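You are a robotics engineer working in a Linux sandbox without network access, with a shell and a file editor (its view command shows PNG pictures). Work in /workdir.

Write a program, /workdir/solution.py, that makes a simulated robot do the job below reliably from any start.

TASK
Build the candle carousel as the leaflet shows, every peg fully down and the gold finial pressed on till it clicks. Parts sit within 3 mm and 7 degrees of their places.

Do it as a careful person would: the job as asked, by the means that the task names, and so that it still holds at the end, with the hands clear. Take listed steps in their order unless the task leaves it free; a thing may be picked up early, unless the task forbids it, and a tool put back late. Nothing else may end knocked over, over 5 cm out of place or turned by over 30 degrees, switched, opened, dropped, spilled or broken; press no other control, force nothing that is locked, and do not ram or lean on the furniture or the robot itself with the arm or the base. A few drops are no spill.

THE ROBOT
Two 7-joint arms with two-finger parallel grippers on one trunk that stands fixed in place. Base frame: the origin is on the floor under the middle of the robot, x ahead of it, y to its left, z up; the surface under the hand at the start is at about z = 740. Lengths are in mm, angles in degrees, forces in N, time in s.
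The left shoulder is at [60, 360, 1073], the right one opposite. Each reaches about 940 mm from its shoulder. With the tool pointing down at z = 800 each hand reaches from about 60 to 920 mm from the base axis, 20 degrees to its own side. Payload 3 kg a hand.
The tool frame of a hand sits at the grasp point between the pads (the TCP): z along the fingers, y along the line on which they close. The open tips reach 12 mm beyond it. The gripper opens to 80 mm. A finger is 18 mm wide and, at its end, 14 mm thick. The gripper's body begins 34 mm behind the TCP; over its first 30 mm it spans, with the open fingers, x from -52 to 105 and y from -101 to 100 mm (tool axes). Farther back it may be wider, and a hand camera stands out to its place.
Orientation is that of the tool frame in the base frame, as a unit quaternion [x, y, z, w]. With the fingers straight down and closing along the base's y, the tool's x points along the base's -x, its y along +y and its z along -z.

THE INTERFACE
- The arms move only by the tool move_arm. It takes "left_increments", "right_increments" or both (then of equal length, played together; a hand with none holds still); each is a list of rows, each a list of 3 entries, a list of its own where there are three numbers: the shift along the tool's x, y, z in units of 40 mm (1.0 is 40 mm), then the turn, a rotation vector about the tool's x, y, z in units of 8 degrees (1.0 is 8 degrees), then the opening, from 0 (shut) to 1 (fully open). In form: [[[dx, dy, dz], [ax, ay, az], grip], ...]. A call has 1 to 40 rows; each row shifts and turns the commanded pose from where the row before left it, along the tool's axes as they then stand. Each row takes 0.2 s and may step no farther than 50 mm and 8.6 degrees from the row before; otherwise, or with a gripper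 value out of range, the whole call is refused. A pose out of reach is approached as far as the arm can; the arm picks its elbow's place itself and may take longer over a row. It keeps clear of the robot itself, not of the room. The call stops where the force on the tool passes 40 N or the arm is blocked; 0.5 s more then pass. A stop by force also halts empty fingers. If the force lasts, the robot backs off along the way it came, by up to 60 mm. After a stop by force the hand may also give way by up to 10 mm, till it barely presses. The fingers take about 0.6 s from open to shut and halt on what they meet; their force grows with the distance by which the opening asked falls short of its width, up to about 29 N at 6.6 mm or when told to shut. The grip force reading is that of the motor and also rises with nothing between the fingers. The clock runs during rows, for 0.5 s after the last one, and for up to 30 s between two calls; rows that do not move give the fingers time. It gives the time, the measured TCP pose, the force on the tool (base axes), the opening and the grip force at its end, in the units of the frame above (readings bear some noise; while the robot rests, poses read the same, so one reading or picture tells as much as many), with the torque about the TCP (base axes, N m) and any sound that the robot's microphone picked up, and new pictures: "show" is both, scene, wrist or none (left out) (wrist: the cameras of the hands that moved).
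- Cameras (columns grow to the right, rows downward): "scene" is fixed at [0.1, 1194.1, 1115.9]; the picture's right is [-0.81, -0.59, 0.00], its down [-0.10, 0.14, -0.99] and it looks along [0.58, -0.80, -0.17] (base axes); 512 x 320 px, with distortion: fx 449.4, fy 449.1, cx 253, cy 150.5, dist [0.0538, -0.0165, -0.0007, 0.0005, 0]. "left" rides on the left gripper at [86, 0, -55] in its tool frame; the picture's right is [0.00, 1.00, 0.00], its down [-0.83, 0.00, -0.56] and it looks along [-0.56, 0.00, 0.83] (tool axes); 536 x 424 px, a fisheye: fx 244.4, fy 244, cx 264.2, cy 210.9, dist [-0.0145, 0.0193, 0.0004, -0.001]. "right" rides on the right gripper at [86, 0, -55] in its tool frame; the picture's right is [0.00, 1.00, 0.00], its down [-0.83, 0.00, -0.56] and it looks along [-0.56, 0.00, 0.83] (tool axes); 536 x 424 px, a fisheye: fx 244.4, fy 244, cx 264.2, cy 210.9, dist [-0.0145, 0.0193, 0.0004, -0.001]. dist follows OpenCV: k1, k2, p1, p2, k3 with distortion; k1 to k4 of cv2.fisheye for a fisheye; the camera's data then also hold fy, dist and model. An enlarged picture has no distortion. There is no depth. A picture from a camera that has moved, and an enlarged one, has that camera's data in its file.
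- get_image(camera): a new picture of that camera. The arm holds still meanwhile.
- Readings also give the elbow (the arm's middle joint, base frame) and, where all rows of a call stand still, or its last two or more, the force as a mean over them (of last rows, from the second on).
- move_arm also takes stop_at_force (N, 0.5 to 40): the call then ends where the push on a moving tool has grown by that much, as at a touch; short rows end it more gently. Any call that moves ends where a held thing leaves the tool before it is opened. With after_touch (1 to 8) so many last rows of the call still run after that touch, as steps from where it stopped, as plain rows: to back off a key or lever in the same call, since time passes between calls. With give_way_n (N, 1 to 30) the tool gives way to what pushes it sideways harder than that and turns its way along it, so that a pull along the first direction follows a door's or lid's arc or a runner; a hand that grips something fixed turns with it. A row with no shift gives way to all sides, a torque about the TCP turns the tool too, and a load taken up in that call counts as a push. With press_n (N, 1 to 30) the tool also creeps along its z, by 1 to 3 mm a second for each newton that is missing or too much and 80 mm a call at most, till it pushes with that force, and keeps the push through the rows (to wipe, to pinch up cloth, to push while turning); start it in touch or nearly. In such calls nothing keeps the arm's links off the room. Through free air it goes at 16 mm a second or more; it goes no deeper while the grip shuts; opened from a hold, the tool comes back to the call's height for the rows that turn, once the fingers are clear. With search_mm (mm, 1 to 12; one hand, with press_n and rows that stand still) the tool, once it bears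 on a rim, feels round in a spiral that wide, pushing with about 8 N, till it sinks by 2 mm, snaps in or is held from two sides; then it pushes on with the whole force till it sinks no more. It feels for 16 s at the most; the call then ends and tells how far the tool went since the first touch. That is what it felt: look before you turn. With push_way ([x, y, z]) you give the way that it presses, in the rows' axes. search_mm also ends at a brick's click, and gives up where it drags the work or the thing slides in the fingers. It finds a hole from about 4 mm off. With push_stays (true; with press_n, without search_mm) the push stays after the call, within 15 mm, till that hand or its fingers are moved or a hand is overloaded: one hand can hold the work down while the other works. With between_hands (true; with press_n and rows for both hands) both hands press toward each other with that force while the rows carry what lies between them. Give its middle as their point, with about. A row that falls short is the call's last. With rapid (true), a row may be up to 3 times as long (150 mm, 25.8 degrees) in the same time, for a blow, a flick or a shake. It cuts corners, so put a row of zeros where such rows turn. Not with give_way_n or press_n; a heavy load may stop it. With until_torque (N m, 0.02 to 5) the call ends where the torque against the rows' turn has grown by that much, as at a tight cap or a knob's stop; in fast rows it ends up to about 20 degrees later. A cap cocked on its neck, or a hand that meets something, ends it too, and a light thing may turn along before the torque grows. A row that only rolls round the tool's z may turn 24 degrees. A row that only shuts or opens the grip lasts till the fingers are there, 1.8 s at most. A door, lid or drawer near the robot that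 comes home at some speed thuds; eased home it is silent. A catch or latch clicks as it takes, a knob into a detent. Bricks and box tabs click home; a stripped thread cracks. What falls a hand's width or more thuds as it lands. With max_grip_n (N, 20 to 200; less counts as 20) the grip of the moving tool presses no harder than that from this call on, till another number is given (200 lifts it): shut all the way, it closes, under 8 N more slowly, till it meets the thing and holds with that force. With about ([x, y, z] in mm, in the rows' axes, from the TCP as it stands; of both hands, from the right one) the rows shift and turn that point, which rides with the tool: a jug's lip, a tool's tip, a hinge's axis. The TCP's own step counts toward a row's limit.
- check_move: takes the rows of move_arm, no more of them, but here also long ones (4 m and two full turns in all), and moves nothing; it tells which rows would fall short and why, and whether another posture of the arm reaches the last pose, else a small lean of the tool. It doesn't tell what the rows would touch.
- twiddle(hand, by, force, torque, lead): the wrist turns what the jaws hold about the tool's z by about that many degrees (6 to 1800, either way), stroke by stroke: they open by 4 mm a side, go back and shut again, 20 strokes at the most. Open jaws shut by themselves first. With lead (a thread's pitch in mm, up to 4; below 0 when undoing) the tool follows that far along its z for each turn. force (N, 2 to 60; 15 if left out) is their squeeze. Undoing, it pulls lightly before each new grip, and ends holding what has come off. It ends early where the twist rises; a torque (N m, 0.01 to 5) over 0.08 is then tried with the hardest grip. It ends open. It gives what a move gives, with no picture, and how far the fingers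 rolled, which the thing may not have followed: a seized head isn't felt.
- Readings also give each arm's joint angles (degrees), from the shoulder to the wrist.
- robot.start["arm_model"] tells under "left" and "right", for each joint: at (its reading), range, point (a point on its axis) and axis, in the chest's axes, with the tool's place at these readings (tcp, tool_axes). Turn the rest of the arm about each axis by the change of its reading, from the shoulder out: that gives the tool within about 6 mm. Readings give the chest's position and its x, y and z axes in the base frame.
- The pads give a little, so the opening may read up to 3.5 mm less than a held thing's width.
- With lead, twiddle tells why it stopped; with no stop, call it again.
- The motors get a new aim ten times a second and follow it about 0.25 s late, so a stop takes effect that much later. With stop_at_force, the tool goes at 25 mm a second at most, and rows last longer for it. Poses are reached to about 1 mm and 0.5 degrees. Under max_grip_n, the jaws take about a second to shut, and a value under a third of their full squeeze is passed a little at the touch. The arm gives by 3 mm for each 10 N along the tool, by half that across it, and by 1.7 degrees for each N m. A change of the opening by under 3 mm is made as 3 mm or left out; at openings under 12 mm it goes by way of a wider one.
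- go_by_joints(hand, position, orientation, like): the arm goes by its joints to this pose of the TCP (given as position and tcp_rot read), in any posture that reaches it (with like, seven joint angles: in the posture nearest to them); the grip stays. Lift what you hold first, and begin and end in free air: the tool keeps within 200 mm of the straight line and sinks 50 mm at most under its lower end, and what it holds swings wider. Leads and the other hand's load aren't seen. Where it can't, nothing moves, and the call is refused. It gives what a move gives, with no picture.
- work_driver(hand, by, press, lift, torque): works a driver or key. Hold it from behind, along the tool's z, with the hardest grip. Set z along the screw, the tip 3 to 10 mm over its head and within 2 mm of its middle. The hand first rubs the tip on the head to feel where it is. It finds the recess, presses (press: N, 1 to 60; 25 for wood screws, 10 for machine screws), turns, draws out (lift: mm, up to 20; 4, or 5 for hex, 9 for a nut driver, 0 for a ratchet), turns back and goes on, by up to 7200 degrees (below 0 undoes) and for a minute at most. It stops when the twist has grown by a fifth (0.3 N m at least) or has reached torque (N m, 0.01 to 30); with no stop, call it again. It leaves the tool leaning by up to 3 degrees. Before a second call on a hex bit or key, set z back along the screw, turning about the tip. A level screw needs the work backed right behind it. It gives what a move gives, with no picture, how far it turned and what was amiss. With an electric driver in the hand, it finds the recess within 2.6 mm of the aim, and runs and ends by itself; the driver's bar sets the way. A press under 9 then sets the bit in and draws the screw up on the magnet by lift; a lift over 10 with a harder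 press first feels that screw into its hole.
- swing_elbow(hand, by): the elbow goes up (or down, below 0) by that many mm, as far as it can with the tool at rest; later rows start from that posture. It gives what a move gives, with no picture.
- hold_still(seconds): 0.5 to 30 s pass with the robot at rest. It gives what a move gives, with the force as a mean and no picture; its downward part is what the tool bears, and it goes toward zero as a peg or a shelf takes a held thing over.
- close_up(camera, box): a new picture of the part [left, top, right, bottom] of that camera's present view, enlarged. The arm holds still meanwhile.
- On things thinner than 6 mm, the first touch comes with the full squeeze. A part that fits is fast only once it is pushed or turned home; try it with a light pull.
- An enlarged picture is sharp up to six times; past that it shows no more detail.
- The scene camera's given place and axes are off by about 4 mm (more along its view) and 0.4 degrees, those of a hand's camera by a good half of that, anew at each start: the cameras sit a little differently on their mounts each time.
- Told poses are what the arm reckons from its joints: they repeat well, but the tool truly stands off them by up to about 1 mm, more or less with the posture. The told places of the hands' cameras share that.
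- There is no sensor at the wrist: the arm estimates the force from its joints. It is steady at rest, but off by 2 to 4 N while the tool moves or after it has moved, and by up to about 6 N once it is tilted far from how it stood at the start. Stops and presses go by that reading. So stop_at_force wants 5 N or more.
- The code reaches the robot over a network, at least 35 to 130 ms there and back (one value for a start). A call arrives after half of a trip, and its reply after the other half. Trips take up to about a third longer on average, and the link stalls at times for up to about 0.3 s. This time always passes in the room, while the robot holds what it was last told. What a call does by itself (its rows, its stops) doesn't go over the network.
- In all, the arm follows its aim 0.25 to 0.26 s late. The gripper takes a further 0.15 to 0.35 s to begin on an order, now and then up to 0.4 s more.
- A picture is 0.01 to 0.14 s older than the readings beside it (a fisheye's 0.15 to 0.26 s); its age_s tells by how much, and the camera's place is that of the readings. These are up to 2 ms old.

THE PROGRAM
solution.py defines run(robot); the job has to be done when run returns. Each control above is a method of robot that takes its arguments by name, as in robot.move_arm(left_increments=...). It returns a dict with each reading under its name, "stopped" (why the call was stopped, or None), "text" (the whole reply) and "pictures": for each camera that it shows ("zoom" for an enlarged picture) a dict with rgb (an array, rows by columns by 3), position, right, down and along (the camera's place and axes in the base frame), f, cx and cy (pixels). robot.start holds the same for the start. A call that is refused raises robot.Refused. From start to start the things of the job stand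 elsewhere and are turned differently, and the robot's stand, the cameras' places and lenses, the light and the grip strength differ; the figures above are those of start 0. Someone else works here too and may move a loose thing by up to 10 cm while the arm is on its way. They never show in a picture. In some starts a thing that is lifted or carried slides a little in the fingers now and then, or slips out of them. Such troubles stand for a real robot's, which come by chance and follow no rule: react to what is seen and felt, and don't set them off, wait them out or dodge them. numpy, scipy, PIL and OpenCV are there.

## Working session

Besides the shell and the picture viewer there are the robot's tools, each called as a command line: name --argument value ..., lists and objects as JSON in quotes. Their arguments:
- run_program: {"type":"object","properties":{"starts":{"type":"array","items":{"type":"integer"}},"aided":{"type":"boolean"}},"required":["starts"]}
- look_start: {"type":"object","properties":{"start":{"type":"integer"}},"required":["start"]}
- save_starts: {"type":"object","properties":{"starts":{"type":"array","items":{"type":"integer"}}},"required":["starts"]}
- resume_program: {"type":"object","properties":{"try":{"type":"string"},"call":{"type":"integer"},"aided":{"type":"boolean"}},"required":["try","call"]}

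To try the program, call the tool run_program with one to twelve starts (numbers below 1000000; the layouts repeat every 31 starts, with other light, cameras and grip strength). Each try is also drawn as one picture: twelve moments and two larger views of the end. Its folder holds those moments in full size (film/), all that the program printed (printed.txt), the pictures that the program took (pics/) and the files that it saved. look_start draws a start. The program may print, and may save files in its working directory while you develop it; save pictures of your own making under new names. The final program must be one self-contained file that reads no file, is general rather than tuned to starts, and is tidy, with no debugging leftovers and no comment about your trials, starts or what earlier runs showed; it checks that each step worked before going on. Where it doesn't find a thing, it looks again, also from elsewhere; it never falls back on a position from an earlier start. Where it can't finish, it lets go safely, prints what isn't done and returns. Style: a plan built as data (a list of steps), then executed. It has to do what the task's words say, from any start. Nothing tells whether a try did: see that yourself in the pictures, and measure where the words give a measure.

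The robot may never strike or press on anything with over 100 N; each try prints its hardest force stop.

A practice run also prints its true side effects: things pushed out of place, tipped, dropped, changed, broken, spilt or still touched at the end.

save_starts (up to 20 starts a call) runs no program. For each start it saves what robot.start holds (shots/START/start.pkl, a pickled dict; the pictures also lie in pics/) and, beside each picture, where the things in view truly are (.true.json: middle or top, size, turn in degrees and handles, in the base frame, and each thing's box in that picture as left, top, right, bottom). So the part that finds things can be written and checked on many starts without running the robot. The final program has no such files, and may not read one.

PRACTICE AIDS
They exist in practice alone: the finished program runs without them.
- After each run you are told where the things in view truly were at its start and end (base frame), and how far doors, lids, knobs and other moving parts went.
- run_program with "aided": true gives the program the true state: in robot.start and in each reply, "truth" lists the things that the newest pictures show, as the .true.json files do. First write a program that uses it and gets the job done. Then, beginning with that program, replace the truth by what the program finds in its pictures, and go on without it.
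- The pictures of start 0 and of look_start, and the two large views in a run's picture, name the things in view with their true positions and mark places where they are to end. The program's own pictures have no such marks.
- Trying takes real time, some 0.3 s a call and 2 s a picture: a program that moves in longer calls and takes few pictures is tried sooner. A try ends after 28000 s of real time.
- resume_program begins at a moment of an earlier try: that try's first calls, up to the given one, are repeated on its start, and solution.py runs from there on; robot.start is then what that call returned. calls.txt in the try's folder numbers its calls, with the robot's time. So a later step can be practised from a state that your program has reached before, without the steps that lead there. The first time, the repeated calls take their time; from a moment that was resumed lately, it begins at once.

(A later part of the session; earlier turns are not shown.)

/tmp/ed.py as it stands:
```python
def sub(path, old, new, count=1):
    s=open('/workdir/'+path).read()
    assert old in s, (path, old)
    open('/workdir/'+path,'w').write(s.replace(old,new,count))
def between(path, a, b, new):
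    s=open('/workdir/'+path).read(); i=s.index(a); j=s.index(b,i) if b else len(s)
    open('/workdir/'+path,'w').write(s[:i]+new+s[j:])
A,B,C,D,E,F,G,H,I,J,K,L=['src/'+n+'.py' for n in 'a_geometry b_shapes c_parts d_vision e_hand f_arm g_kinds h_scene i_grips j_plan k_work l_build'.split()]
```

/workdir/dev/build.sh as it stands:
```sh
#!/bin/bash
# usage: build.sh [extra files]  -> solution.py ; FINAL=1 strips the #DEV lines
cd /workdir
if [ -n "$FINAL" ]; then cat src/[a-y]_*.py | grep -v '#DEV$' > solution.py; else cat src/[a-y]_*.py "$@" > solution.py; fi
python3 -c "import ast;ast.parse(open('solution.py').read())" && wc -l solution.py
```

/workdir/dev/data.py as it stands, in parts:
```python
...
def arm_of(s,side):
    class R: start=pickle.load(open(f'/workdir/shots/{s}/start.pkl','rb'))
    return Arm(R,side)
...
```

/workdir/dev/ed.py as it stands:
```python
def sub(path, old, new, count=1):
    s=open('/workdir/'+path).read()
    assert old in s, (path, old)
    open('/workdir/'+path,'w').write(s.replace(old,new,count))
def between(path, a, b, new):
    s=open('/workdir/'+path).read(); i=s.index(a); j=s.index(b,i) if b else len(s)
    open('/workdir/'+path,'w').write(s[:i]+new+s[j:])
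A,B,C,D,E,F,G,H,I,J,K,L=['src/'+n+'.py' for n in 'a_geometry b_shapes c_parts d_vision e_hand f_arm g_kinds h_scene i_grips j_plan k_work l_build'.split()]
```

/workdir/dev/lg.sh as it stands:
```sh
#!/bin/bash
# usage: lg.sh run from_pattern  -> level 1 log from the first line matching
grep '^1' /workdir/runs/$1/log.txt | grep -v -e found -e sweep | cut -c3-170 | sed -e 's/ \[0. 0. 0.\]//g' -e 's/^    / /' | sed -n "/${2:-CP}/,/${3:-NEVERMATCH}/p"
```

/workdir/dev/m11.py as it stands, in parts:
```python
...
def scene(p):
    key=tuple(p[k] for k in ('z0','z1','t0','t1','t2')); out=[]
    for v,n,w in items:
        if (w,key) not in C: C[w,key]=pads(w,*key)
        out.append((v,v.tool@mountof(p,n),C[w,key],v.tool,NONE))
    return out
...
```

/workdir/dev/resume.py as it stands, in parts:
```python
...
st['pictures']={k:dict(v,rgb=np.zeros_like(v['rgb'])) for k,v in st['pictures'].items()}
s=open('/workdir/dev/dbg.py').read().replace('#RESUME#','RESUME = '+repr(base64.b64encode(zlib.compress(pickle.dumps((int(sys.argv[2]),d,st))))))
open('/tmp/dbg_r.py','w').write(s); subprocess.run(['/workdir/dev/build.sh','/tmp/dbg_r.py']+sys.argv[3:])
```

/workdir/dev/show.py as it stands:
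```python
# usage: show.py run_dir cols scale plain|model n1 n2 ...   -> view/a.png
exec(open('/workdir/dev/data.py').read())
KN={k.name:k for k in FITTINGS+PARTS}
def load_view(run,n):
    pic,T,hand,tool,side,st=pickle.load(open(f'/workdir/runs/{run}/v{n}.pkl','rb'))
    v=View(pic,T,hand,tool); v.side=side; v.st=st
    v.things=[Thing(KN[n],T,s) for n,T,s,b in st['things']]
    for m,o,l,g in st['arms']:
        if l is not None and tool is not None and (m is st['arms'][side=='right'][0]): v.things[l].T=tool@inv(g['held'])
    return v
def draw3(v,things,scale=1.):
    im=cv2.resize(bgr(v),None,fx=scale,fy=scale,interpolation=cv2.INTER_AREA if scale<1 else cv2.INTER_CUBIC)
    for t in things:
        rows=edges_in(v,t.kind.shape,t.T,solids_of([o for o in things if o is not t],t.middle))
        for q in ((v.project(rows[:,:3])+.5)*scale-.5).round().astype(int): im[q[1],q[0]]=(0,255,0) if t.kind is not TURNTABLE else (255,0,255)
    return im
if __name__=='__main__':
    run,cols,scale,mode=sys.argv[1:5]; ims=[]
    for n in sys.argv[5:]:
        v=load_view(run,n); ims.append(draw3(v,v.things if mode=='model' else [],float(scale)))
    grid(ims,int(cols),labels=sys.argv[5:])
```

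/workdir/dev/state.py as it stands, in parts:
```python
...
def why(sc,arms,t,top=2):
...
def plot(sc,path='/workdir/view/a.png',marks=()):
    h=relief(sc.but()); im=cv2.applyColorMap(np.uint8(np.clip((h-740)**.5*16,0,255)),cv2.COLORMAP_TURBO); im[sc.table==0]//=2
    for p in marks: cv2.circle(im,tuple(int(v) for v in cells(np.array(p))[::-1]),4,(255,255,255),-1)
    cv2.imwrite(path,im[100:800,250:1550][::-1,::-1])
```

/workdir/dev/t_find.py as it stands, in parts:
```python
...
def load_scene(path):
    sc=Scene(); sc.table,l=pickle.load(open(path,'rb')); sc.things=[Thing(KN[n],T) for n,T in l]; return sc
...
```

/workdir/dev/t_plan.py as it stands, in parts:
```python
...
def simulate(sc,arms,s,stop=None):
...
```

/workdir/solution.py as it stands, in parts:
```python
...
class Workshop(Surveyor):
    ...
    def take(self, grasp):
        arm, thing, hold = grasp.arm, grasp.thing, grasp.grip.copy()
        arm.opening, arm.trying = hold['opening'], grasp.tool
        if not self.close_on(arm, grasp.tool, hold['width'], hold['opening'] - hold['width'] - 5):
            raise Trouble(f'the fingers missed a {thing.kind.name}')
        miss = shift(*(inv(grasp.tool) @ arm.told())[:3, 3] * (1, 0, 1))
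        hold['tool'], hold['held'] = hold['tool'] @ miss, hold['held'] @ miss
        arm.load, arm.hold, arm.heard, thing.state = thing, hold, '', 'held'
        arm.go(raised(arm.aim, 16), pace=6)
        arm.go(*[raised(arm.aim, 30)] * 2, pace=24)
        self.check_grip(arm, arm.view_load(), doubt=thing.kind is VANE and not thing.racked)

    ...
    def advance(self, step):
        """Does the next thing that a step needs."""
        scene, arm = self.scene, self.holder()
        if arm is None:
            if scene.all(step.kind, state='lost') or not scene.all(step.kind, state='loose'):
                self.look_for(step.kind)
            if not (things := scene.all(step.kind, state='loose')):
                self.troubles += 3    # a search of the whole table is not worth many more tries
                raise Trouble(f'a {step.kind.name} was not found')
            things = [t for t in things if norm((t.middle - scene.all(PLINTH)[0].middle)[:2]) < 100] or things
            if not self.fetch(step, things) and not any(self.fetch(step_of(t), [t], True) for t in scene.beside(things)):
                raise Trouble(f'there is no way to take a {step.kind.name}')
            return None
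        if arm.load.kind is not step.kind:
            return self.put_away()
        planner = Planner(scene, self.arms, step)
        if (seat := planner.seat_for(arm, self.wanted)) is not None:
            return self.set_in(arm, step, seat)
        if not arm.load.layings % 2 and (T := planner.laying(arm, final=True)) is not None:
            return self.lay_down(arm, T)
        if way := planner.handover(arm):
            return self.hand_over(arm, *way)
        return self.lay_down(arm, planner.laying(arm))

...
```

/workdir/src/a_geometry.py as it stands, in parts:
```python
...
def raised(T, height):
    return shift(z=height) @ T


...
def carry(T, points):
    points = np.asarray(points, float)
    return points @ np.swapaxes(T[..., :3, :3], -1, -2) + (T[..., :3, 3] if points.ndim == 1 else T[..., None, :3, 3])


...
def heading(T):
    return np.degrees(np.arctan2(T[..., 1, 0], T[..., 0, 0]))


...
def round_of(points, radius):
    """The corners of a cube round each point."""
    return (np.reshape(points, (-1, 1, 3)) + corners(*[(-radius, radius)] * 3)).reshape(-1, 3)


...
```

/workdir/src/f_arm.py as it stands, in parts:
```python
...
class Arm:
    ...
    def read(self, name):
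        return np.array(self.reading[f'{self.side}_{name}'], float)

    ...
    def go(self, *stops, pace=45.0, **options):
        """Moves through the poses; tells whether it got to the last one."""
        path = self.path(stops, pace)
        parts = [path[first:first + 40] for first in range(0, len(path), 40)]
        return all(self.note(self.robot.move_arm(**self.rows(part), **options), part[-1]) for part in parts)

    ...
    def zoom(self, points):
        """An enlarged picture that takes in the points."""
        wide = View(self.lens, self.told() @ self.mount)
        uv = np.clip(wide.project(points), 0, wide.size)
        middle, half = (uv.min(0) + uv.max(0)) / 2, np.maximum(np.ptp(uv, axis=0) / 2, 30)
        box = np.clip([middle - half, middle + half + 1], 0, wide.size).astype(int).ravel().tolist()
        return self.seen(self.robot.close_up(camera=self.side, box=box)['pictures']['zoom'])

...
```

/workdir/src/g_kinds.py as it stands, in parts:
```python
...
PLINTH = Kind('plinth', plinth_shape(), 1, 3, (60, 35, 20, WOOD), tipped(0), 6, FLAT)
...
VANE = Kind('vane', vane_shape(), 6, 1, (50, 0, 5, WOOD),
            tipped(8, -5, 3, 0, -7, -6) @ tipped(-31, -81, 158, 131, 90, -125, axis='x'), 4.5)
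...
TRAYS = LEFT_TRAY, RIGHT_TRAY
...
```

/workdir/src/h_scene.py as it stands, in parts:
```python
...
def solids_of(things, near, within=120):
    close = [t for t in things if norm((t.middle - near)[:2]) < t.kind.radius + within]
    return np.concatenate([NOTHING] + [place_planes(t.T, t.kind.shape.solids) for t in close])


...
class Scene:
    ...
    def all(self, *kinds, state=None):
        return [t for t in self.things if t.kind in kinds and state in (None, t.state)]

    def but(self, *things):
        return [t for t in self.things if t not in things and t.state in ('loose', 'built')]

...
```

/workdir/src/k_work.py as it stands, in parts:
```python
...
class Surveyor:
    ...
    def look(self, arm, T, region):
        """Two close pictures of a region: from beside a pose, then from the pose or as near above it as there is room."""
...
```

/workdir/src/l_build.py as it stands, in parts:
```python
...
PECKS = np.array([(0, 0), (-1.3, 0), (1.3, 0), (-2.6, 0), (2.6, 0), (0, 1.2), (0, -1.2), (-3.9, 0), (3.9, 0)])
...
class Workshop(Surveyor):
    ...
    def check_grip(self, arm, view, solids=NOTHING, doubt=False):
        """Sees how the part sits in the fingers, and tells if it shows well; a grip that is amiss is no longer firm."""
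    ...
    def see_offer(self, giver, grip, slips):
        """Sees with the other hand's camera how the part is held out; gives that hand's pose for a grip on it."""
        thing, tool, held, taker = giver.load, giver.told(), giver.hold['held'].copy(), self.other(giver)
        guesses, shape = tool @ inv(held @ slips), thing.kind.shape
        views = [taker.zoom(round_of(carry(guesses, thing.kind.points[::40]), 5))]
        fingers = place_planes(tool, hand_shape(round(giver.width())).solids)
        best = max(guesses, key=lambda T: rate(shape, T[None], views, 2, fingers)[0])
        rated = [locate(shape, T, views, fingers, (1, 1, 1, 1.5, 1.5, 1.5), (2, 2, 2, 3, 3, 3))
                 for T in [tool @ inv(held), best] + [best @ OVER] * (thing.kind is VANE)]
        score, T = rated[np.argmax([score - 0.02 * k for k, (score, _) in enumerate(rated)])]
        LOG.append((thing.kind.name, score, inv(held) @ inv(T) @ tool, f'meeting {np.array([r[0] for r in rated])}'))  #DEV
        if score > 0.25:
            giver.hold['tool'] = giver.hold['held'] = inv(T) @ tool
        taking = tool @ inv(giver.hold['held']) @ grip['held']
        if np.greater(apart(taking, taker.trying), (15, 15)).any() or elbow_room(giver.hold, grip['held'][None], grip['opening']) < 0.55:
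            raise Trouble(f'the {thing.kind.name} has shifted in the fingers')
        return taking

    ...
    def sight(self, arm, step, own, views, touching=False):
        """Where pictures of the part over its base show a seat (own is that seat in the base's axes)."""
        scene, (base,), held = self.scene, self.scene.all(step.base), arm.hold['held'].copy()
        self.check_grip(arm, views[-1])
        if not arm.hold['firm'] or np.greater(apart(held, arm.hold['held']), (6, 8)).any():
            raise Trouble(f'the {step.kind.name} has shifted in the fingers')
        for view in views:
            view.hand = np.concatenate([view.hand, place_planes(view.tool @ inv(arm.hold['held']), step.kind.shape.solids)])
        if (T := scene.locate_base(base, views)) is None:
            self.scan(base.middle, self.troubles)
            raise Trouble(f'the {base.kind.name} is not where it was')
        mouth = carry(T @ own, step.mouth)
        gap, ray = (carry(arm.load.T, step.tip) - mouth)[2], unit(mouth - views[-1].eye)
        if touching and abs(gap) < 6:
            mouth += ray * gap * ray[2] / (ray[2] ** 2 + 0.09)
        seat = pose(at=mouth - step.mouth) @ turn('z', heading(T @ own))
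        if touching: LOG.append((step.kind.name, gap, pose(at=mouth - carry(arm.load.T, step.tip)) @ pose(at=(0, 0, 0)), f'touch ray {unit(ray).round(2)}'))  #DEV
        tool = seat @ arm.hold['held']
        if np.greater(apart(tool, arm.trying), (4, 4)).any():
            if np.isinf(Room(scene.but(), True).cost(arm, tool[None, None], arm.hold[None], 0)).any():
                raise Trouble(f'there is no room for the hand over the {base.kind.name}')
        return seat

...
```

```bash
cd /workdir; ls runs/025_start41 | grep '^v' | sed 's/v//;s/.pkl//' | sort -n | awk '$1>565 && $1<626' | tr '\n' ' '; awk '/CP 572/,/CP 625/' runs/025_start41/log.txt | grep -v '^3' | cut -c1-150 | head -120
```

```text
572 575 577 581 585 589 593 597 601 605 609 613 616 618 622 625 1 CP 572 set_in ['vane'] [618.  32. 892.] tilt 1 blind 0.0 real 1575
2   #574 t1050.0 r n39 [584.6  12.8 952.3] F[ 1.6  0.7 -0.9] w8.1 q[  7  28  32 103 -18  55 -90]   
2   #575 picture
2   #576 t1051.9 r n6 [610.6  40.5 951.8] F[-0.1  1.6 -2.6] w8.1    
2   #577 picture
1     grip w8.1 vane 0.64 [-0.   0.  -0.1] [ 0.1 -0.1  0. ]
1     sweep hub 0.00 [76.5 76.5 26.8] [0. 0. 0.]
1     base hub 0.70 [-0.9  0.4 -0.4] [0.3 2.5 0.4]
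2   #578 t1056.2 r n7 [609.9  40.4 924.7] F[-0.9  2.  -1.6] w8.1    
2   #579 t1058.6 r n15 [610.1  40.9 916.8] F[ 0.9  1.4 -0.1] w8.1 q[ 11  37  30  94 -22  56 -89] {'stop_at_force': 5} stopped in row 9 (right hand): t
2   #580 t1060.1 r n10 [610.3  40.6 916.8] F[-0.1  2.8  0.1] w8.1  {'stop_at_force': 5} stopped in row 4 (right hand): the force on the tool changed 
1     down 0.0 0.0  vane 11.58 [ 0.6  0.7 -0. ] [0. 0. 0.]
2   #581 picture
1     grip w8.1 vane 0.44 [ 0.  -0.1 -0. ] [-0.3  0.1  0.1]
1     sweep hub 0.00 [68.3 68.3 30.1] [0. 0. 0.]
1     base hub 0.60 [ 0.5 -0.5  0.2] [-2.7  1.1  0.3]
1     touch ray [-0.49  0.46 -0.74] vane 0.45 [-0.8 -0.2 -0.1] [0. 0. 0.]
2   #582 t1062.2 r n5 [608.9  39.5 921.6] F[ 0.8  1.8 -2.2] w8.1    
2   #583 t1064.0 r n13 [609.5  39.7 917.1] F[ 0.5  1.6 -0.9] w8.1  {'stop_at_force': 5} stopped in row 6 (right hand): the force on the tool changed 
2   #584 t1065.4 r n10 [609.5  40.2 916.9] F[2.3 1.  0.1] w8.1  {'stop_at_force': 5} stopped in row 4 (right hand): the force on the tool changed 
1     down 0.0 0.0  vane 12.05 [-0.2 -0.1 -0. ] [0. 0. 0.]
2   #585 picture
1     grip w8.1 vane 0.44 [ 0.  0. -0.] [ 0.  0. -0.]
1     sweep hub 0.00 [67.7 67.7 30.6] [0. 0. 0.]
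1     base hub 0.60 [-0.1  0.1  0.1] [-2.8  0.8 -0.3]
1     touch ray [-0.5   0.46 -0.73] vane 0.32 [ 0.1  0.3 -0. ] [0. 0. 0.]
2   #586 t1067.5 r n5 [610.2  39.5 921.8] F[ 0.2  1.2 -2.8] w8.1    
2   #587 t1069.0 r n13 [610.2  39.4 917.2] F[ 1.5  1.9 -0.5] w8.1  {'stop_at_force': 5} stopped in row 5 (right hand): the force on the tool changed 
2   #588 t1070.6 r n10 [610.7  39.5 917.1] F[-0.2  2.3 -0.1] w8.1  {'stop_at_force': 5} stopped in row 5 (right hand): the force on the tool changed 
1     down -1.3 -0.0  vane 12.29 [ 0.2 -0.2 -0. ] [0. 0. 0.]
2   #589 picture
1     grip w8.1 vane 0.44 [ 0. -0.  0.] [ 0.  0. -0.]
1     sweep hub 0.00 [67.5 67.5 30. ] [0. 0. 0.]
1     base hub 0.58 [ 0.6 -0.1 -0.2] [-2.6  1.5 -0.4]
1     touch ray [-0.5   0.47 -0.73] vane 0.56 [-0.   0.7 -0.1] [0. 0. 0.]
2   #590 t1072.8 r n5 [611.5  39.2 922.1] F[-1.3  1.5 -1.5] w8.1    
2   #591 t1074.5 r n13 [611.4  39.4 917.4] F[1.6 2.5 0.3] w8.1  {'stop_at_force': 5} stopped in row 5 (right hand): the force on the tool changed 
2   #592 t1075.9 r n10 [611.   39.7 917.2] F[-0.4  0.9 -1.2] w8.1  {'stop_at_force': 5} stopped in row 4 (right hand): the force on the tool changed 
1     down -1.3 0.0  vane 12.21 [-0.7  0.2 -0. ] [0. 0. 0.]
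2   #593 picture
1     grip w8.1 vane 0.45 [ 0.  0. -0.] [ 0.1 -0.   0. ]
1     sweep hub 0.00 [65.6 65.6 29.3] [0. 0. 0.]
1     base hub 0.60 [ 0.4 -0.1  0.1] [-2.6  1.7 -0.5]
1     touch ray [-0.49  0.47 -0.73] vane 0.58 [ 0.2  0.7 -0.1] [0. 0. 0.]
2   #594 t1078.0 r n5 [610.8  39.5 922. ] F[ 1.7  1.8 -1.9] w8.1    
2   #595 t1079.8 r n13 [611.2  39.7 917.3] F[-0.3  2.3 -1.2] w8.1  {'stop_at_force': 5} stopped in row 6 (right hand): the force on the tool changed 
2   #596 t1081.2 r n10 [611.6  40.2 917.2] F[ 0.4  1.8 -1. ] w8.1  {'stop_at_force': 5} stopped in row 4 (right hand): the force on the tool changed 
1     down 0.0 0.0  vane 12.07 [ 0.2 -0.2 -0. ] [0. 0. 0.]
2   #597 picture
1     grip w8.1 vane 0.45 [ 0.  0. -0.] [ 0. -0. -0.]
1     sweep hub 0.00 [66.9 66.9 29.5] [0. 0. 0.]
1     base hub 0.60 [ 0.3  0.  -0. ] [-2.8  1.7 -0.6]
1     touch ray [-0.49  0.48 -0.73] vane 0.63 [ 0.3  0.5 -0.1] [0. 0. 0.]
2   #598 t1083.4 r n5 [611.5  40.4 922.1] F[ 0.7  1.6 -2.1] w8.1    
2   #599 t1085.3 r n13 [611.7  40.4 917.2] F[ 0.9  1.8 -0.3] w8.1  {'stop_at_force': 5} stopped in row 6 (right hand): the force on the tool changed 
2   #600 t1086.6 r n10 [611.7  40.2 917.2] F[0.5 1.8 0.7] w8.1  {'stop_at_force': 5} stopped in row 4 (right hand): the force on the tool changed 
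1     down 0.0 0.0  vane 12.07 [-0.2 -0.6 -0. ] [0. 0. 0.]
2   #601 picture
1     grip w8.1 vane 0.45 [ 0. -0. -0.] [ 0. -0.  0.]
1     sweep hub 0.00 [67.8 67.8 30.2] [0. 0. 0.]
1     base hub 0.60 [-0.7 -0.2  0. ] [-2.2  1.7 -0.4]
1     touch ray [-0.49  0.48 -0.73] vane 0.36 [-0.6  0.2 -0.1] [0. 0. 0.]
2   #602 t1088.8 r n5 [612.7  39.5 921.9] F[ 0.2  2.7 -1.7] w8.1    
2   #603 t1090.7 r n13 [611.8  40.  917.4] F[ 1.7 -0.1 -0.3] w8.1  {'stop_at_force': 5} stopped in row 6 (right hand): the force on the tool changed 
2   #604 t1092.1 r n10 [612.6  40.4 917.2] F[ 1.2  3.4 -0.2] w8.1  {'stop_at_force': 5} stopped in row 4 (right hand): the force on the tool changed 
1     down -1.3 0.0  vane 12.08 [ 0.4  0.6 -0. ] [0. 0. 0.]
2   #605 picture
1     grip w8.1 vane 0.45 [ 0.  0. -0.] [ 0. -0. -0.]
1     sweep hub 0.00 [67.3 67.3 29. ] [0. 0. 0.]
1     base hub 0.60 [ 0.6  0.1 -0. ] [-2.4  1.9 -0.8]
1     touch ray [-0.48  0.49 -0.73] vane 0.36 [-0.3  0.6 -0.1] [0. 0. 0.]
2   #606 t1094.4 r n5 [611.5  40.5 922.2] F[ 1.   1.9 -3.4] w8.1    
2   #607 t1096.3 r n13 [612.1  40.6 917.5] F[-0.5  1.4 -0.8] w8.1  {'stop_at_force': 5} stopped in row 6 (right hand): the force on the tool changed 
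2   #608 t1097.8 r n10 [612.1  40.6 917.4] F[1.  2.6 0.6] w8.1  {'stop_at_force': 5} stopped in row 4 (right hand): the force on the tool changed 
1     down 0.0 0.0  vane 12.28 [-0.2 -0.5 -0. ] [0. 0. 0.]
2   #609 picture
1     grip w8.1 vane 0.46 [ 0.   0.  -0.1] [ 0.1 -0.  -0. ]
1     sweep hub 0.00 [66.6 66.6 29.2] [0. 0. 0.]
1     base hub 0.60 [-0.4 -0.4 -0.2] [-2.1  1.7 -0.8]
1     touch ray [-0.47  0.49 -0.73] vane 0.67 [-0.   0.2 -0.1] [0. 0. 0.]
2   #610 t1100.0 r n5 [612.6  39.3 922.1] F[ 1.3  0.7 -2.1] w8.1    
2   #611 t1101.7 r n13 [613.1  39.3 917.5] F[ 0.5  1.8 -1.1] w8.1  {'stop_at_force': 5} stopped in row 6 (right hand): the force on the tool changed 
2   #612 t1103.2 r n10 [613.6  40.1 917.1] F[-0.9  2.6 -0.2] w8.1  {'stop_at_force': 5} stopped in row 5 (right hand): the force on the tool changed 
1     down -1.3 -0.0  vane 11.76 [ 0.4  0.2 -0. ] [0. 0. 0.]
2   #613 picture
1     grip w8.1 vane 0.48 [ 0.   0.  -0.1] [ 0. -0.  0.]
1     sweep hub 0.00 [64.5 64.5 29.8] [0. 0. 0.]
1     base hub 0.56 [1.5 0.1 0. ] [-2.1  1.7 -0.8]
1     touch ray [-0.46  0.5  -0.73] vane 0.25 [ 0.2  1.3 -0. ] [0. 0. 0.]
2   #614 t1105.2 r n4 [612.5  39.8 936.6] F[ 1.9  1.8 -2.5] w8.1    
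1     TROUBLE the vane did not go in 0.00 [0. 0. 0.] [0. 0. 0.]
1 CP 614 set_in ['vane'] [621.  32. 892.] tilt 1 blind 0.0 real 1728
2   #615 t1106.9 r n5 [585.   14.  952.8] F[ 0.6  1.9 -1.7] w8.1    
2   #616 picture
2   #617 t1108.8 r n6 [612.3  40.1 953.6] F[0.8 0.  0.2] w8.1    
2   #618 picture
1     grip w8.1 vane 0.67 [-3.1  0.2  2.7] [0.7 0.7 0.1]
1     sweep hub 0.00 [75.5 75.5 26.9] [0. 0. 0.]
1     base hub 0.67 [-2.4  0.8 -0. ] [-1.1  2.2 -0.3]
2   #619 t1113.2 r n7 [609.4  44.  922.7] F[ 0.5  2.8 -0.6] w8.1    
2   #620 t1117.0 r n15 [609.3  44.4 903.6] F[0.4 1.  0.7] w8.1 q[ 12  38  29  94 -22  54 -85] {'stop_at_force': 5} stopped in row 15 (right hand): the
2   #621 t1118.0 r n2 [609.5  44.8 903.4] F[-0.2  0.9  5.1] w8.1  {'stop_at_force': 5}  
1     down 0.0 0.0  vane 0.71 [-0.2  0.4 -0. ] [0. 0. 0.]
2   #622 picture
1     grip w8.1 vane 0.47 [-0.  -0.2 -0. ] [-0.8  0.1  0.2]
2   #623 t1119.8 r n1 [609.4  44.8 903.6] F[ 0.   1.2 -0.1] w18.1    
2   #624 t1121.6 r n6 [608.7  44.  935.5] F[ 0.4  0.2 -2.1] w18.1    
2   #625 picture
1     seated vane 0.66 [ 0.1  0.5 -0.3] [-2.7 -3.1  0.5]
1 CP 625 fetch ['vane']  real 1762
```

```bash
cd /workdir; timeout 100 python3 dev/show.py 025_start41 2 1.3 plain 581 613 618 622; python3 -c "
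from PIL import Image; print(Image.open('/workdir/view/a.png').size)"
```

```text
(1394, 1394)
```

View /workdir/view/a.png

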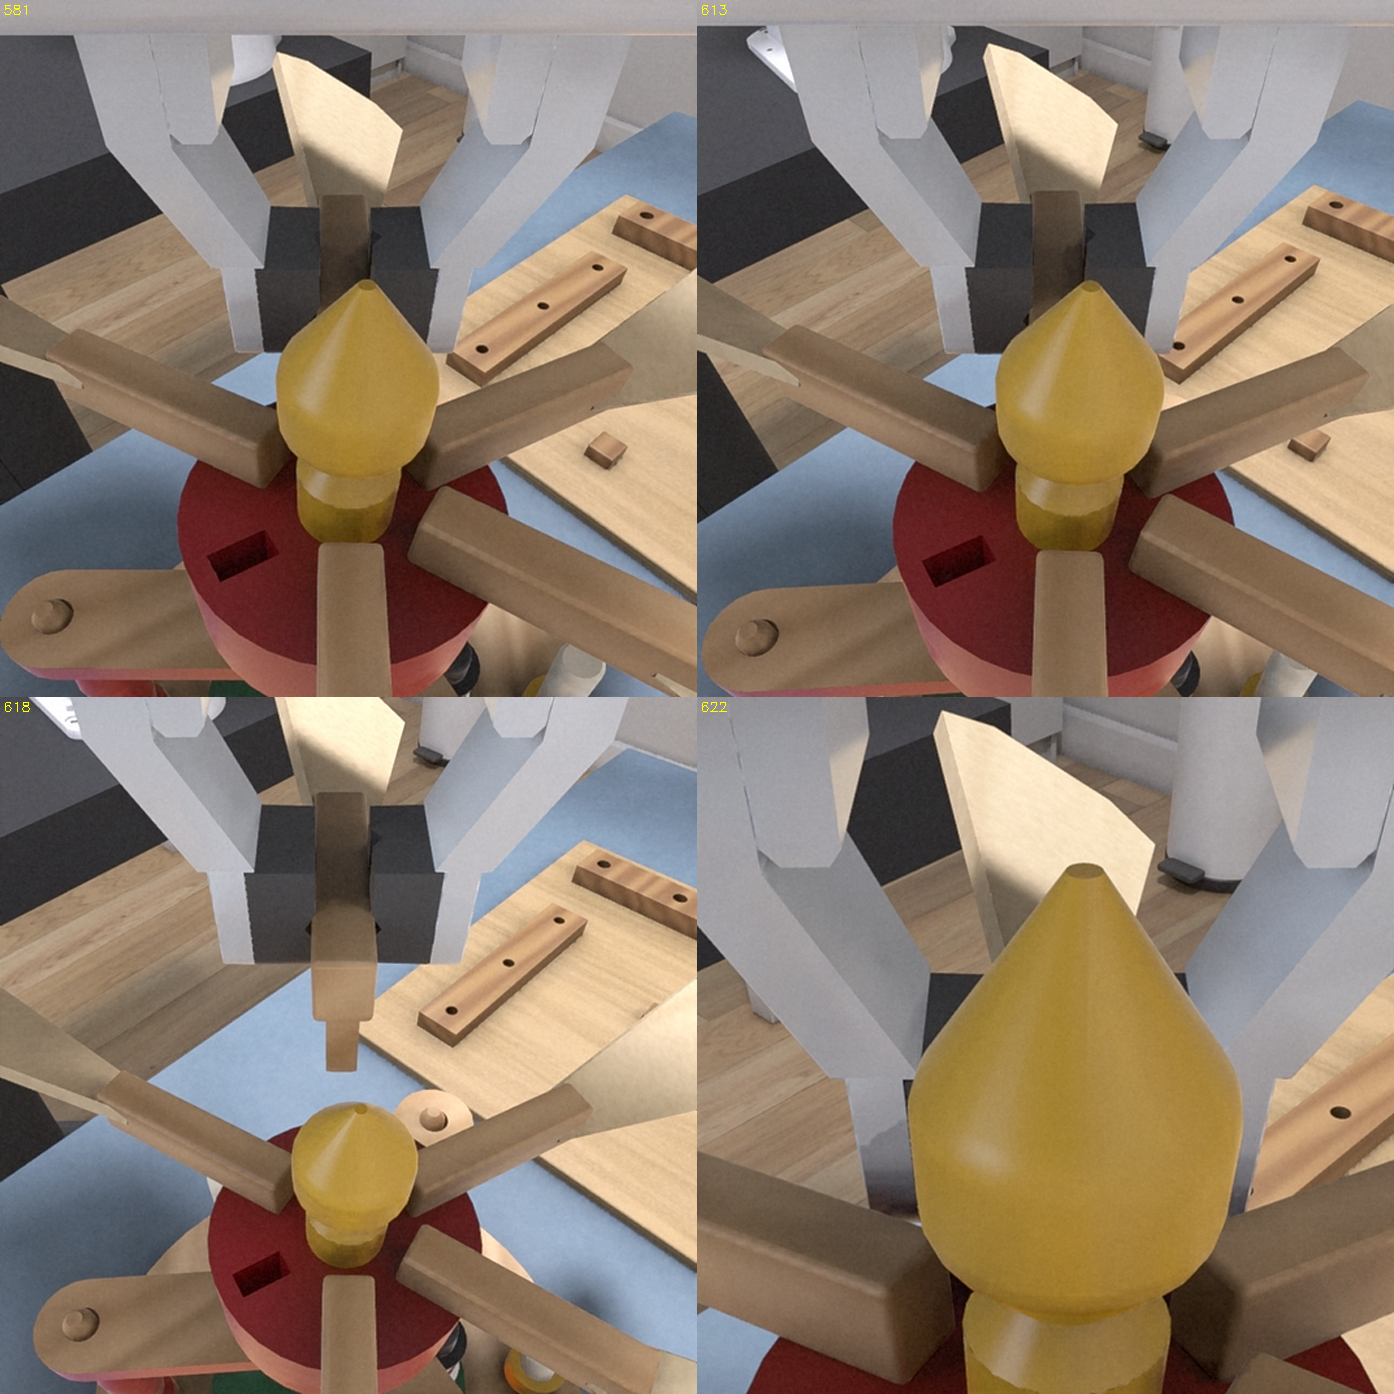

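```bash
cd /workdir; cat > /tmp/e.py <<'EOF'
exec(open('/workdir/dev/ed.py').read())
between(L,"        above, around = raised(base.T @ own","            tool = seat @ arm.hold['held']\n            way","""        tried = [np.zeros(3)]
        for peck in range(len(PECKS)):
            above, around = raised(base.T @ own, step.depth + step.gap), round_of(carry(base.T @ own, step.mouth), 28)
            if peck % 3:
                view = arm.zoom(np.vstack([around, arm.load.points]))
                seat = self.sight(arm, step, own, [view], touching=True)
                height = (arm.load.T - seat)[2, 3] + 5
            else:
                arm.go(*[raised(arm.aim, 20)] * bool(peck), pace=12)
                views = self.look(arm, above @ arm.hold['held'], np.vstack([around, carry(above, kind.points)]))
                seat, height = self.sight(arm, step, own, views), step.depth + 8
""")
between(L,"            view = arm.zoom(np.vstack([around, carry(raised(seat, height), kind.points)]))","        arm.load.misses += 1","")
EOF
python3 /tmp/e.py; sed -n '/def feel_in/,/def look_at_seat/p' src/l_build.py; cat > /tmp/t.py <<'EOF'
exec(open('/workdir/dev/state.py').read())
sc=load_scene('/tmp/scene18.pkl'); arms=[arm_of(18,k) for k in ('left','right')]
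step,things=simulate(sc,arms,18,lambda step,things: step.kind is VANE and len(things)==2)
for t in things: why(sc,arms,t,4)
plot(sc,marks=[t.middle for t in things])
print([(t.kind.name,t.T[:3,3].round(),heading(t.T).round()) for t in sc.all(*TRAYS,PLINTH)])
EOF
timeout 500 python3 /tmp/t.py
```

```text
    def feel_in(self, arm, step, own):
        """Lowers the part gently into its seat; each time that it meets a rim, it looks how far it is off."""
        scene, (base,), kind = self.scene, self.scene.all(step.base), step.kind
        tried = [np.zeros(3)]
        for peck in range(len(PECKS)):
            above, around = raised(base.T @ own, step.depth + step.gap), round_of(carry(base.T @ own, step.mouth), 28)
            if peck % 3:
                view = arm.zoom(np.vstack([around, arm.load.points]))
                seat = self.sight(arm, step, own, [view], touching=True)
                height = (arm.load.T - seat)[2, 3] + 5
            else:
                arm.go(*[raised(arm.aim, 20)] * bool(peck), pace=12)
                views = self.look(arm, above @ arm.hold['held'], np.vstack([around, carry(above, kind.points)]))
                seat, height = self.sight(arm, step, own, views), step.depth + 8
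            tool = seat @ arm.hold['held']
            way = unit(across((seat - tool @ MOUNT)[:3, 3], UP))
            starts = pose(at=PECKS @ [way, np.cross(UP, way)] + height * UP) @ tool
            start = starts[norm((starts[:, None, :3, 3] - tried)[..., :2], axis=2).min(1).clip(0, 0.6).argmax()]
            top = max(start[2, 3], arm.aim[2, 3])
            arm.go(*[raised(T, top - T[2, 3]) for T in (arm.aim, start, start)], start, start, pace=12)
            height = arm.lower(tool[2, 3] - 2, 5) - tool[2, 3]
            tried.append(arm.told()[:3, 3])
            LOG.append((kind.name, height, pose(at=(arm.told() - start)[:3, 3] * (1, 1, 0)), f'down {((start - tool)[:3, 3] @ way):.1f} {((start - tool)[:3, 3] @ np.cross(UP, way)):.1f} ' + arm.heard))  #DEV
            if height < (5 if kind is VANE else min(step.depth, 12) - 4.5):
                if kind is VANE and self.check_grip(arm, arm.view_load(), solids_of(scene.but(), seat[:3, 3])):
                    if angle(arm.load.T[:3, 2], UP) > 9:
                        raise Trouble(f'the {kind.name} has tipped in the fingers')
                return
        arm.load.misses += 1
        arm.hold['firm'] = arm.load.misses % 2
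        raise Trouble(f'the {kind.name} did not go in')

    def look_at_seat(self, arm, thing, seat):
vane [ 587.41 -230.1   760.5 ] low 747.0 z [-0.49 -0.38  0.78] x [-0.62  0.78 -0.01]
 fine 901 closed,open,body,approach,arm [  0   0 158 293] 641 fingers&body 0 all 0
     [-8.86 -0.55 23.34 16.56] 0.6 [23.52 -2.97 12.35] [ 0.38 -0.04 -0.92] 9 [-4.  4. 12.] [ 614. -256.  761.]
     [-8.86 -0.55 23.41 16.56] 0.9 [23.52 -2.97 12.35] [ 0.38 -0.04 -0.92] 9 [ 4. -4. 12.] [ 614. -256.  761.]
     [-9.43 -2.04 12.11 14.99] 0.7 [23.52 -2.19 12.62] [ 0.46  0.02 -0.89] 9 [ 8. -4. 12.] [ 601. -252.  755.]
     [-9.43 -2.04 12.45 14.99] 0.8 [23.52 -2.19 12.62] [ 0.46  0.02 -0.89] 9 [-8.  4. 12.] [ 601. -252.  755.]
 rough 1679 closed,open,body,approach,arm [  0 186 499 730] 1348 fingers&body 0 all 0
     [-6.31  4.   33.28 16.55] 1.0 [25.68 -5.19 13.99] [ 0.33 -0.19 -0.92] 10 [-8. -5. 12.] [ 606. -246.  759.]
     [-6.31  4.   30.09 16.55] 0.7 [25.68 -5.19 13.99] [ 0.33 -0.19 -0.92] 10 [ 8.  5. 12.] [ 606. -246.  759.]
     [-6.63  0.41 10.27 14.37] 0.5 [25.68 -2.69 15.03] [ 0.51 -0.04 -0.86] 10 [ 9. -5. 12.] [ 599. -250.  756.]
     [-6.63  0.41 10.47 14.37] 0.5 [25.68 -2.69 15.03] [ 0.51 -0.04 -0.86] 10 [-9.  5. 12.] [ 599. -250.  756.]
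vane [ 583.83 -224.26  751.34] low 739.5 z [-0.5  -0.18  0.85] x [-0.64  0.74 -0.22]
 fine 879 closed,open,body,approach,arm [  0   4 261 443] 659 fingers&body 0 all 0
     [-12.39   1.18  26.86  14.72] 1.3 [13.   -3.   12.42] [ 0.24 -0.08 -0.97] 9 [-9.  4. 12.] [ 601. -251.  754.]
     [-12.39   1.18  26.86  14.72] 0.9 [13.   -3.   12.42] [ 0.24 -0.08 -0.97] 9 [ 9. -4. 12.] [ 601. -251.  754.]
     [-12.51   1.49  28.61  23.31] 1.3 [12.48 -2.97 12.35] [ 0.07  0.12 -0.99] 9 [ 8.  4. 12.] [ 610. -261.  756.]
     [-12.51   1.49  28.61  23.31] 1.3 [12.48 -2.97 12.35] [ 0.07  0.12 -0.99] 9 [-8. -4. 12.] [ 610. -261.  756.]
 rough 1672 closed,open,body,approach,arm [  0  74 520 788] 1361 fingers&body 0 all 0
     [-5.05  1.7  10.08 17.13] 0.0 [ 0.32 -7.34 12.34] [-0.28 -0.06 -0.96] 10 [-9. -5. 12.] [ 615. -271.  762.]
     [-5.05  1.7   9.72 17.13] 0.0 [ 0.32 -7.34 12.34] [-0.28 -0.06 -0.96] 10 [ 9.  5. 12.] [ 615. -271.  762.]
     [-5.2   0.08  3.76 19.68] 0.1 [ 1.   -7.42 12.42] [-0.07 -0.33 -0.94] 10 [ 9.  6. 12.] [ 612. -254.  759.]
     [-5.2   0.08  3.76 19.68] 0.1 [ 1.   -7.42 12.42] [-0.07 -0.33 -0.94] 10 [-9. -6. 12.] [ 612. -254.  759.]
[('left tray', array([744., 282., 741.]), np.float64(1.0)), ('right tray', array([ 744., -291.,  742.]), np.float64(3.0)), ('plinth', array([689.,  -1., 742.]), np.float64(-23.0))]
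```

View /workdir/view/a.png

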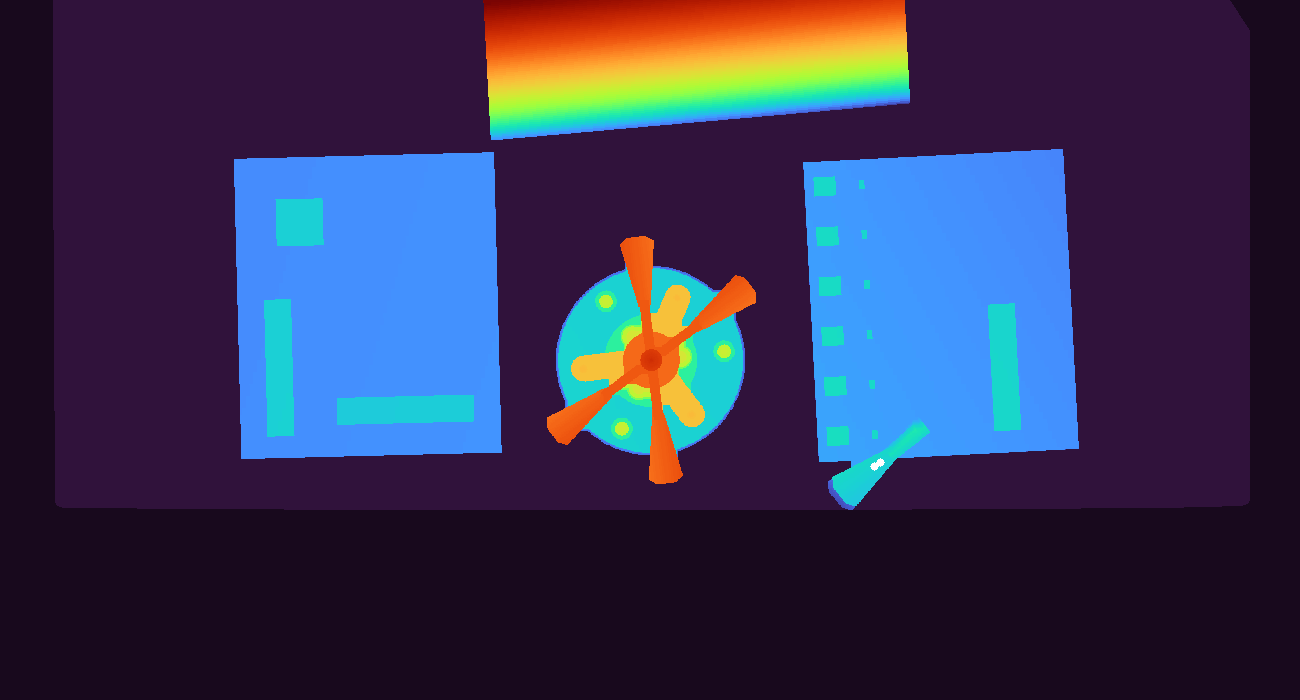

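```bash
cd /workdir; cat > /tmp/e.py <<'EOF'
exec(open('/workdir/dev/ed.py').read())
sub(L,"view = arm.zoom(np.vstack([around, arm.load.points]))","view = arm.zoom(np.vstack([around, carry(raised(seat, height), kind.points)]))")
sub(L,"        tried = [np.zeros(3)]\n        for peck","        seat, height, tried = base.T @ own, 0, [np.zeros(3)]\n        for peck")
sub(L,"        self.check_grip(arm, views[-1])\n","        self.check_grip(arm, views[-1], solids_of(scene.but(), base.middle))\n")
sub('dev/dbg.py',"7, 3000","7, 4800")
EOF
python3 /tmp/e.py; ls dev; cat dev/resume.sh dev/res*.py 2>/dev/null; dev/lg.sh 025_start52 | grep -e '^CP' -e TROUBLE | tail -32 | cut -c1-140
```

```text
ba.py
base.py
build.sh
data.py
dbg.py
e1.py
e2.py
e3.py
e4.py
ed.py
lay.py
lay.txt
lg.sh
lib.py
m1.py
m10.py
m11.py
m2.py
m3.py
m4.py
m5.py
m6.py
m7.py
m8.py
m9.py
mont.py
mounts.pkl
ortho.py
p0.pkl
p3.pkl
par.sh
resume.py
show.py
state.py
t_base.py
t_depth.py
t_fin.py
t_find.py
t_flip.py
t_flip2.py
t_flip3.py
t_hub.py
t_ik.py
t_none.py
t_plan.py
t_prof.py
t_ray.py
t_settle.py
t_wb.py
t_wb2.py
t_why.py
x1.py
x2.py
import sys,pickle,zlib,base64,subprocess,os,numpy as np
# usage: resume.py run_dir call [extra]  -> solution.py with the checkpoint embedded
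run=f'/workdir/runs/{sys.argv[1]}'
d=pickle.load(open(f'{run}/cp{sys.argv[2]}.pkl','rb'))
st=pickle.load(open(f'{run}/start.pkl' if os.path.exists(f'{run}/start.pkl') else f'/workdir/shots/{sys.argv[1].split("start")[1]}/start.pkl','rb'))
st={k:st[k] for k in ('arm_model','chest position','chest axes','pictures')}
st['pictures']={k:dict(v,rgb=np.zeros_like(v['rgb'])) for k,v in st['pictures'].items()}
s=open('/workdir/dev/dbg.py').read().replace('#RESUME#','RESUME = '+repr(base64.b64encode(zlib.compress(pickle.dumps((int(sys.argv[2]),d,st))))))
open('/tmp/dbg_r.py','w').write(s); subprocess.run(['/workdir/dev/build.sh','/tmp/dbg_r.py']+sys.argv[3:])
CP 451 lay_down  [ 710. -481.  749.] z [-0.   -0.99  0.1 ] real 1248
CP 456 fetch ['finial']  real 1258
CP 461 take  right finial at [ 712. -500.  749.] tilt 37 twist 0 w21 firm True [-7.41  0.   26.41] real 1270
CP 468 set_in ['finial'] [685.  -1. 893.] tilt 46 blind 0.0 real 1279
CP 479 press ['finial', 'finial']  real 1307
CP 485 fetch ['vane']  real 1325
CP 490 take  right vane at [ 719. -253.  765.] tilt 19 twist 0 w9 firm True [23.52  0.   12.93] real 1338
CP 497 set_in ['vane'] [674.  15. 892.] tilt 15 blind 0.4 real 1347
CP 508 fetch ['vane']  real 1381
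CP 513 take  right vane at [ 772. -457.  751.] tilt 17 twist 16 w9 firm True [13.  0. 13.] real 1399
CP 520 lay_down  [ 824. -409.  770.] z [-0.28  0.45  0.85] real 1410
CP 525 fetch ['vane']  real 1419
CP 530 take  right vane at [ 862. -369.  756.] tilt 15 twist 16 w9 firm True [23.  0. 13.] real 1430
CP 538 set_in ['vane'] [667.  -4. 891.] tilt 1 blind 0.0 real 1441
CP 554 fetch ['vane']  real 1483
CP 560 take  right vane at [ 678. -445.  752.] tilt 30 twist 16 w9 firm True [18.52  0.   12.93] real 1501
CP 567 set_in ['vane'] [698. -15. 892.] tilt 17 blind 0.4 real 1512
CP 578 fetch ['vane']  real 1546
CP 583 take  right vane at [ 636. -297.  753.] tilt 34 twist 28 w2 firm False [ 85.   -11.89  -2.17] real 1557
CP 590 hand_over   real 1570
 TROUBLE the left hand did not get hold of the vane 0.00
CP 604 hand_over   real 1610
 TROUBLE the left hand did not get hold of the vane 0.00
CP 616 hand_over   real 1634
 TROUBLE the left hand did not get hold of the vane 0.00
CP 628 hand_over   real 1658
 TROUBLE the left hand did not get hold of the vane 0.00
CP 640 hand_over   real 1683
 TROUBLE the left hand did not get hold of the vane 0.00
CP 652 hand_over   real 1707
 TROUBLE the left hand did not get hold of the vane 0.00
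CP 664 hand_over   real 1731
```

```bash
cd /workdir; python3 - <<'EOF'
exec(open('/workdir/dev/ed.py').read())
sub('dev/resume.py',"rgb=np.zeros_like(v['rgb'])","rgb=np.repeat(np.repeat(v['rgb'][::4,::4],4,0),4,1)")
EOF
python3 dev/resume.py 025_start52 590
```

```text
2358 solution.py
```

resume_program --try "025_start52" --call 590

```text
start 52: the program ran to its end; ended at 1152 s after 57 calls; force stops 0; side effects: cc vane0 is still touched; picture: runs/026_start52/film.png
truly, at the start (base frame, mm): carousel plinth middle [782.0, -10.0, 756.0], turned -51.0 degrees; carousel turntable middle [940.0, 413.0, 810.0], turned -157.0 degrees; carousel snowman middle [826.0, 381.0, 759.0], turned -178.0 degrees; carousel snowman middle [651.0, 225.0, 778.0], turned 59.0 degrees; carousel snowman middle [847.0, 368.0, 778.0], turned 35.0 degrees; carousel pillar middle [687.0, 376.0, 801.0], turned -92.0 degrees; carousel pillar middle [742.0, 374.0, 801.0], turned -92.0 degrees; carousel pillar middle [796.0, 372.0, 801.0], turned -92.0 degrees; carousel canopy middle [819.0, 229.0, 760.0], turned -92.0 degrees; vane hub middle [906.0, -361.0, 764.0], turned 165.0 degrees; carousel vane middle [636.0, -291.0, 753.0], turned -126.0 degrees; carousel vane middle [720.0, -249.0, 762.0], turned -90.0 degrees; carousel vane middle [681.0, -441.0, 750.0], turned -147.0 degrees; carousel vane middle [771.0, -452.0, 750.0], turned -86.0 degrees; carousel vane middle [870.0, -249.0, 763.0], turned -90.0 degrees; carousel vane middle [920.0, -249.0, 763.0], turned -90.0 degrees
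truly, at the end (base frame, mm): carousel plinth middle [686.0, 0.0, 756.0], turned -50.0 degrees; carousel turntable middle [686.0, 0.0, 818.0], turned 71.0 degrees; carousel snowman middle [714.0, -9.0, 793.0], turned -110.0 degrees; carousel snowman middle [663.0, -19.0, 793.0], turned -148.0 degrees; carousel snowman middle [680.0, 30.0, 793.0], turned 13.0 degrees; carousel pillar middle [698.0, -67.0, 800.0], turned 13.0 degrees; carousel pillar middle [623.0, 24.0, 800.0], turned -122.0 degrees; carousel pillar middle [738.0, 44.0, 800.0], turned -60.0 degrees; carousel canopy middle [700.0, 11.0, 844.0], turned -50.0 degrees; vane hub middle [686.0, 0.0, 886.0], turned -51.0 degrees; carousel vane middle [654.0, -148.0, 1024.0], turned -27.0 degrees; carousel vane middle [643.0, 53.0, 893.0], turned 129.0 degrees; carousel vane middle [729.0, -53.0, 892.0], turned -51.0 degrees; carousel vane middle [619.0, -11.0, 890.0], turned -171.0 degrees; carousel vane middle [870.0, -249.0, 762.0], turned -90.0 degrees; carousel vane middle [920.0, -249.0, 762.0], turned -90.0 degrees
the vane has shifted in the fingers.
the vane has shifted in the fingers.
y", line 2140, in set_in
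    self.feel_in(arm, step, own)
    ~~~~~~~~~~~~^^^^^^^^^^^^^^^^
  File "solution.py", line 2074, in feel_in
    arm.go(*[raised(arm.aim, 20)] * bool(peck), pace=12)
    ~~~~~~^^^^^^^^^^^^^^^^^^^^^^^^^^^^^^^^^^^^^^^^^^^^^^
  File "solution.py", line 774, in go
    path = self.path(stops, pace)
  File "solution.py", line 747, in path
    return np.concatenate([self.line(a, b, pace) for a, b in zip([self.aim, *stops], stops)])
           ~~~~~~~~~~~~~~^^^^^^^^^^^^^^^^^^^^^^^^^^^^^^^^^^^^^^^^^^^^^^^^^^^^^^^^^^^^^^^^^^^^
ValueError: need at least one array to concatenate

built 16 real 1650
```

```bash
cd /workdir; python3 - <<'EOF'
exec(open('/workdir/dev/ed.py').read())
sub(L,"                arm.go(*[raised(arm.aim, 20)] * bool(peck), pace=12)\n","                if peck:\n                    arm.go(raised(arm.aim, 20), pace=12)\n")
EOF
dev/lg.sh 026_start52 | head -70 | cut -c1-160; ls runs/026_start52 | grep '^v' | tr '\n' ' '
```

```text
CP 591 survey   real 1401
CP 591 draw_near   real 1401
CP 591 true_up   real 1401
CP 591 hand_over   real 1412
 meeting [0.01 0.55 0.47] vane 0.55 [-4.  -0.1 -5.2] [ 0.  61.6  0.1]
 TROUBLE the vane has shifted in the fingers 0.00
CP 597 lay_down  [ 697. -247.  761.] z [ 0.82 -0.06 -0.57] real 1455
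CP 599 unwind   real 1466
  #603 t1064.8 r n0 [ 619.7 -539.4 1139.8] F[ 1.5 -0.4 -1. ] w2.5 q[-21   5   3 102   0  73 -18]    JOINTS
  #604 t1066.8 r n0 [ 702.  -332.7 1089.8] F[ 0.6 -0.6  1.7] w2.5 q[ 11  23   0  86 -30  85 -73]    JOINTS
CP 609 fetch ['vane']  real 1502
 review vane 0.25 [ 697.9 -246.7  752.8] [-96.4  88.1 -64.1]
 again vane 0.76 [ 690.8 -246.1  751.8] [-66.4  61.6 -78.2]
 over? vane -0.08 [ 691.  -247.2  752.3] [-67.  62. -78.]
CP 614 take  right vane at [ 693. -300.  758.] tilt 26 twist 28 w2 firm False [ 87.   -11.89  -2.17] real 1525
 grip w2.5 vane 0.48 [-1.4 -1.6 21.4] [-179.     1.6   12.4]
CP 622 hand_over   real 1549
 meeting [0.6  0.54 0.59] vane 0.60 [-5.1 -0.3  4.3] [2.5 3.9 4.4]
 meeting [0.65 0.65 0.77] vane 0.77 [14.9 -0.7 19.5] [154.1   2.3 -91.3]
 TROUBLE the vane has shifted in the fingers 0.00
CP 631 hand_over   real 1587
 meeting [0.65 0.65 0.6 ] vane 0.65 [ 0.4 -0.2 -0.6] [-0.7 -0.4  0.6]
 meeting [0.78 0.78 0.71] vane 0.78 [-0.3  0.5 -0.5] [ 0.1 -0.  -0.3]
 grip w9.0 vane 0.76 [-0.   0.1  0.2] [ 0.1  0.4 -0. ]
CP 647 set_in ['vane'] [705.   3. 892.] tilt 8 blind 0.0 real 1650
Traceback (most recent call last):
v597.pkl v612.pkl v614.pkl v622.pkl v627.pkl v629.pkl v638.pkl v640.pkl v647.pkl 
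```

```bash
cd /workdir; python3 - <<'EOF'
exec(open('/workdir/dev/ed.py').read())
sub(L,"        if not arm.load.layings % 2 and (T","        if step.kind is not VANE and not arm.load.layings % 2 and (T")
sub(L,"doubt=thing.kind is VANE and not thing.racked)","doubt=thing.kind is VANE and hold['firm'] and not thing.racked)")
sub(L,"score - 0.02 * k for k","score - 0.01 * k for k")
EOF
timeout 500 python3 dev/t_plan.py 10 1 | sed -e 's/| pill.*| vane/.. vane/'; dev/build.sh dev/dbg.py; timeout 60 python3 -m pyflakes solution.py | head
```

```text
10 [631.  19.] h108: | turn l5/15B | snow r31w19/30 l30w19/30 l44w19/45 .. vane r18w9/15 r18w9/15 l5w9/8 l5w9/8 r13w2r28^~>H9/8 r17w10r45^~>L[ 708. -247.] r12w9r22^/0 37s
1 [683.  -0.] h11: | turn l15/15B | snow l48w19/45 l31w19/30 r24w19/75B .. vane r12w9/8 r19w9/15 r12w9/8 r26w9/22 l17w10r49^~>L[638. 513.] l17w9r16^/0 SLIDE[-30.   0.] r11w9/8 22s
2359 solution.py
python3.13: No module named pyflakes
```

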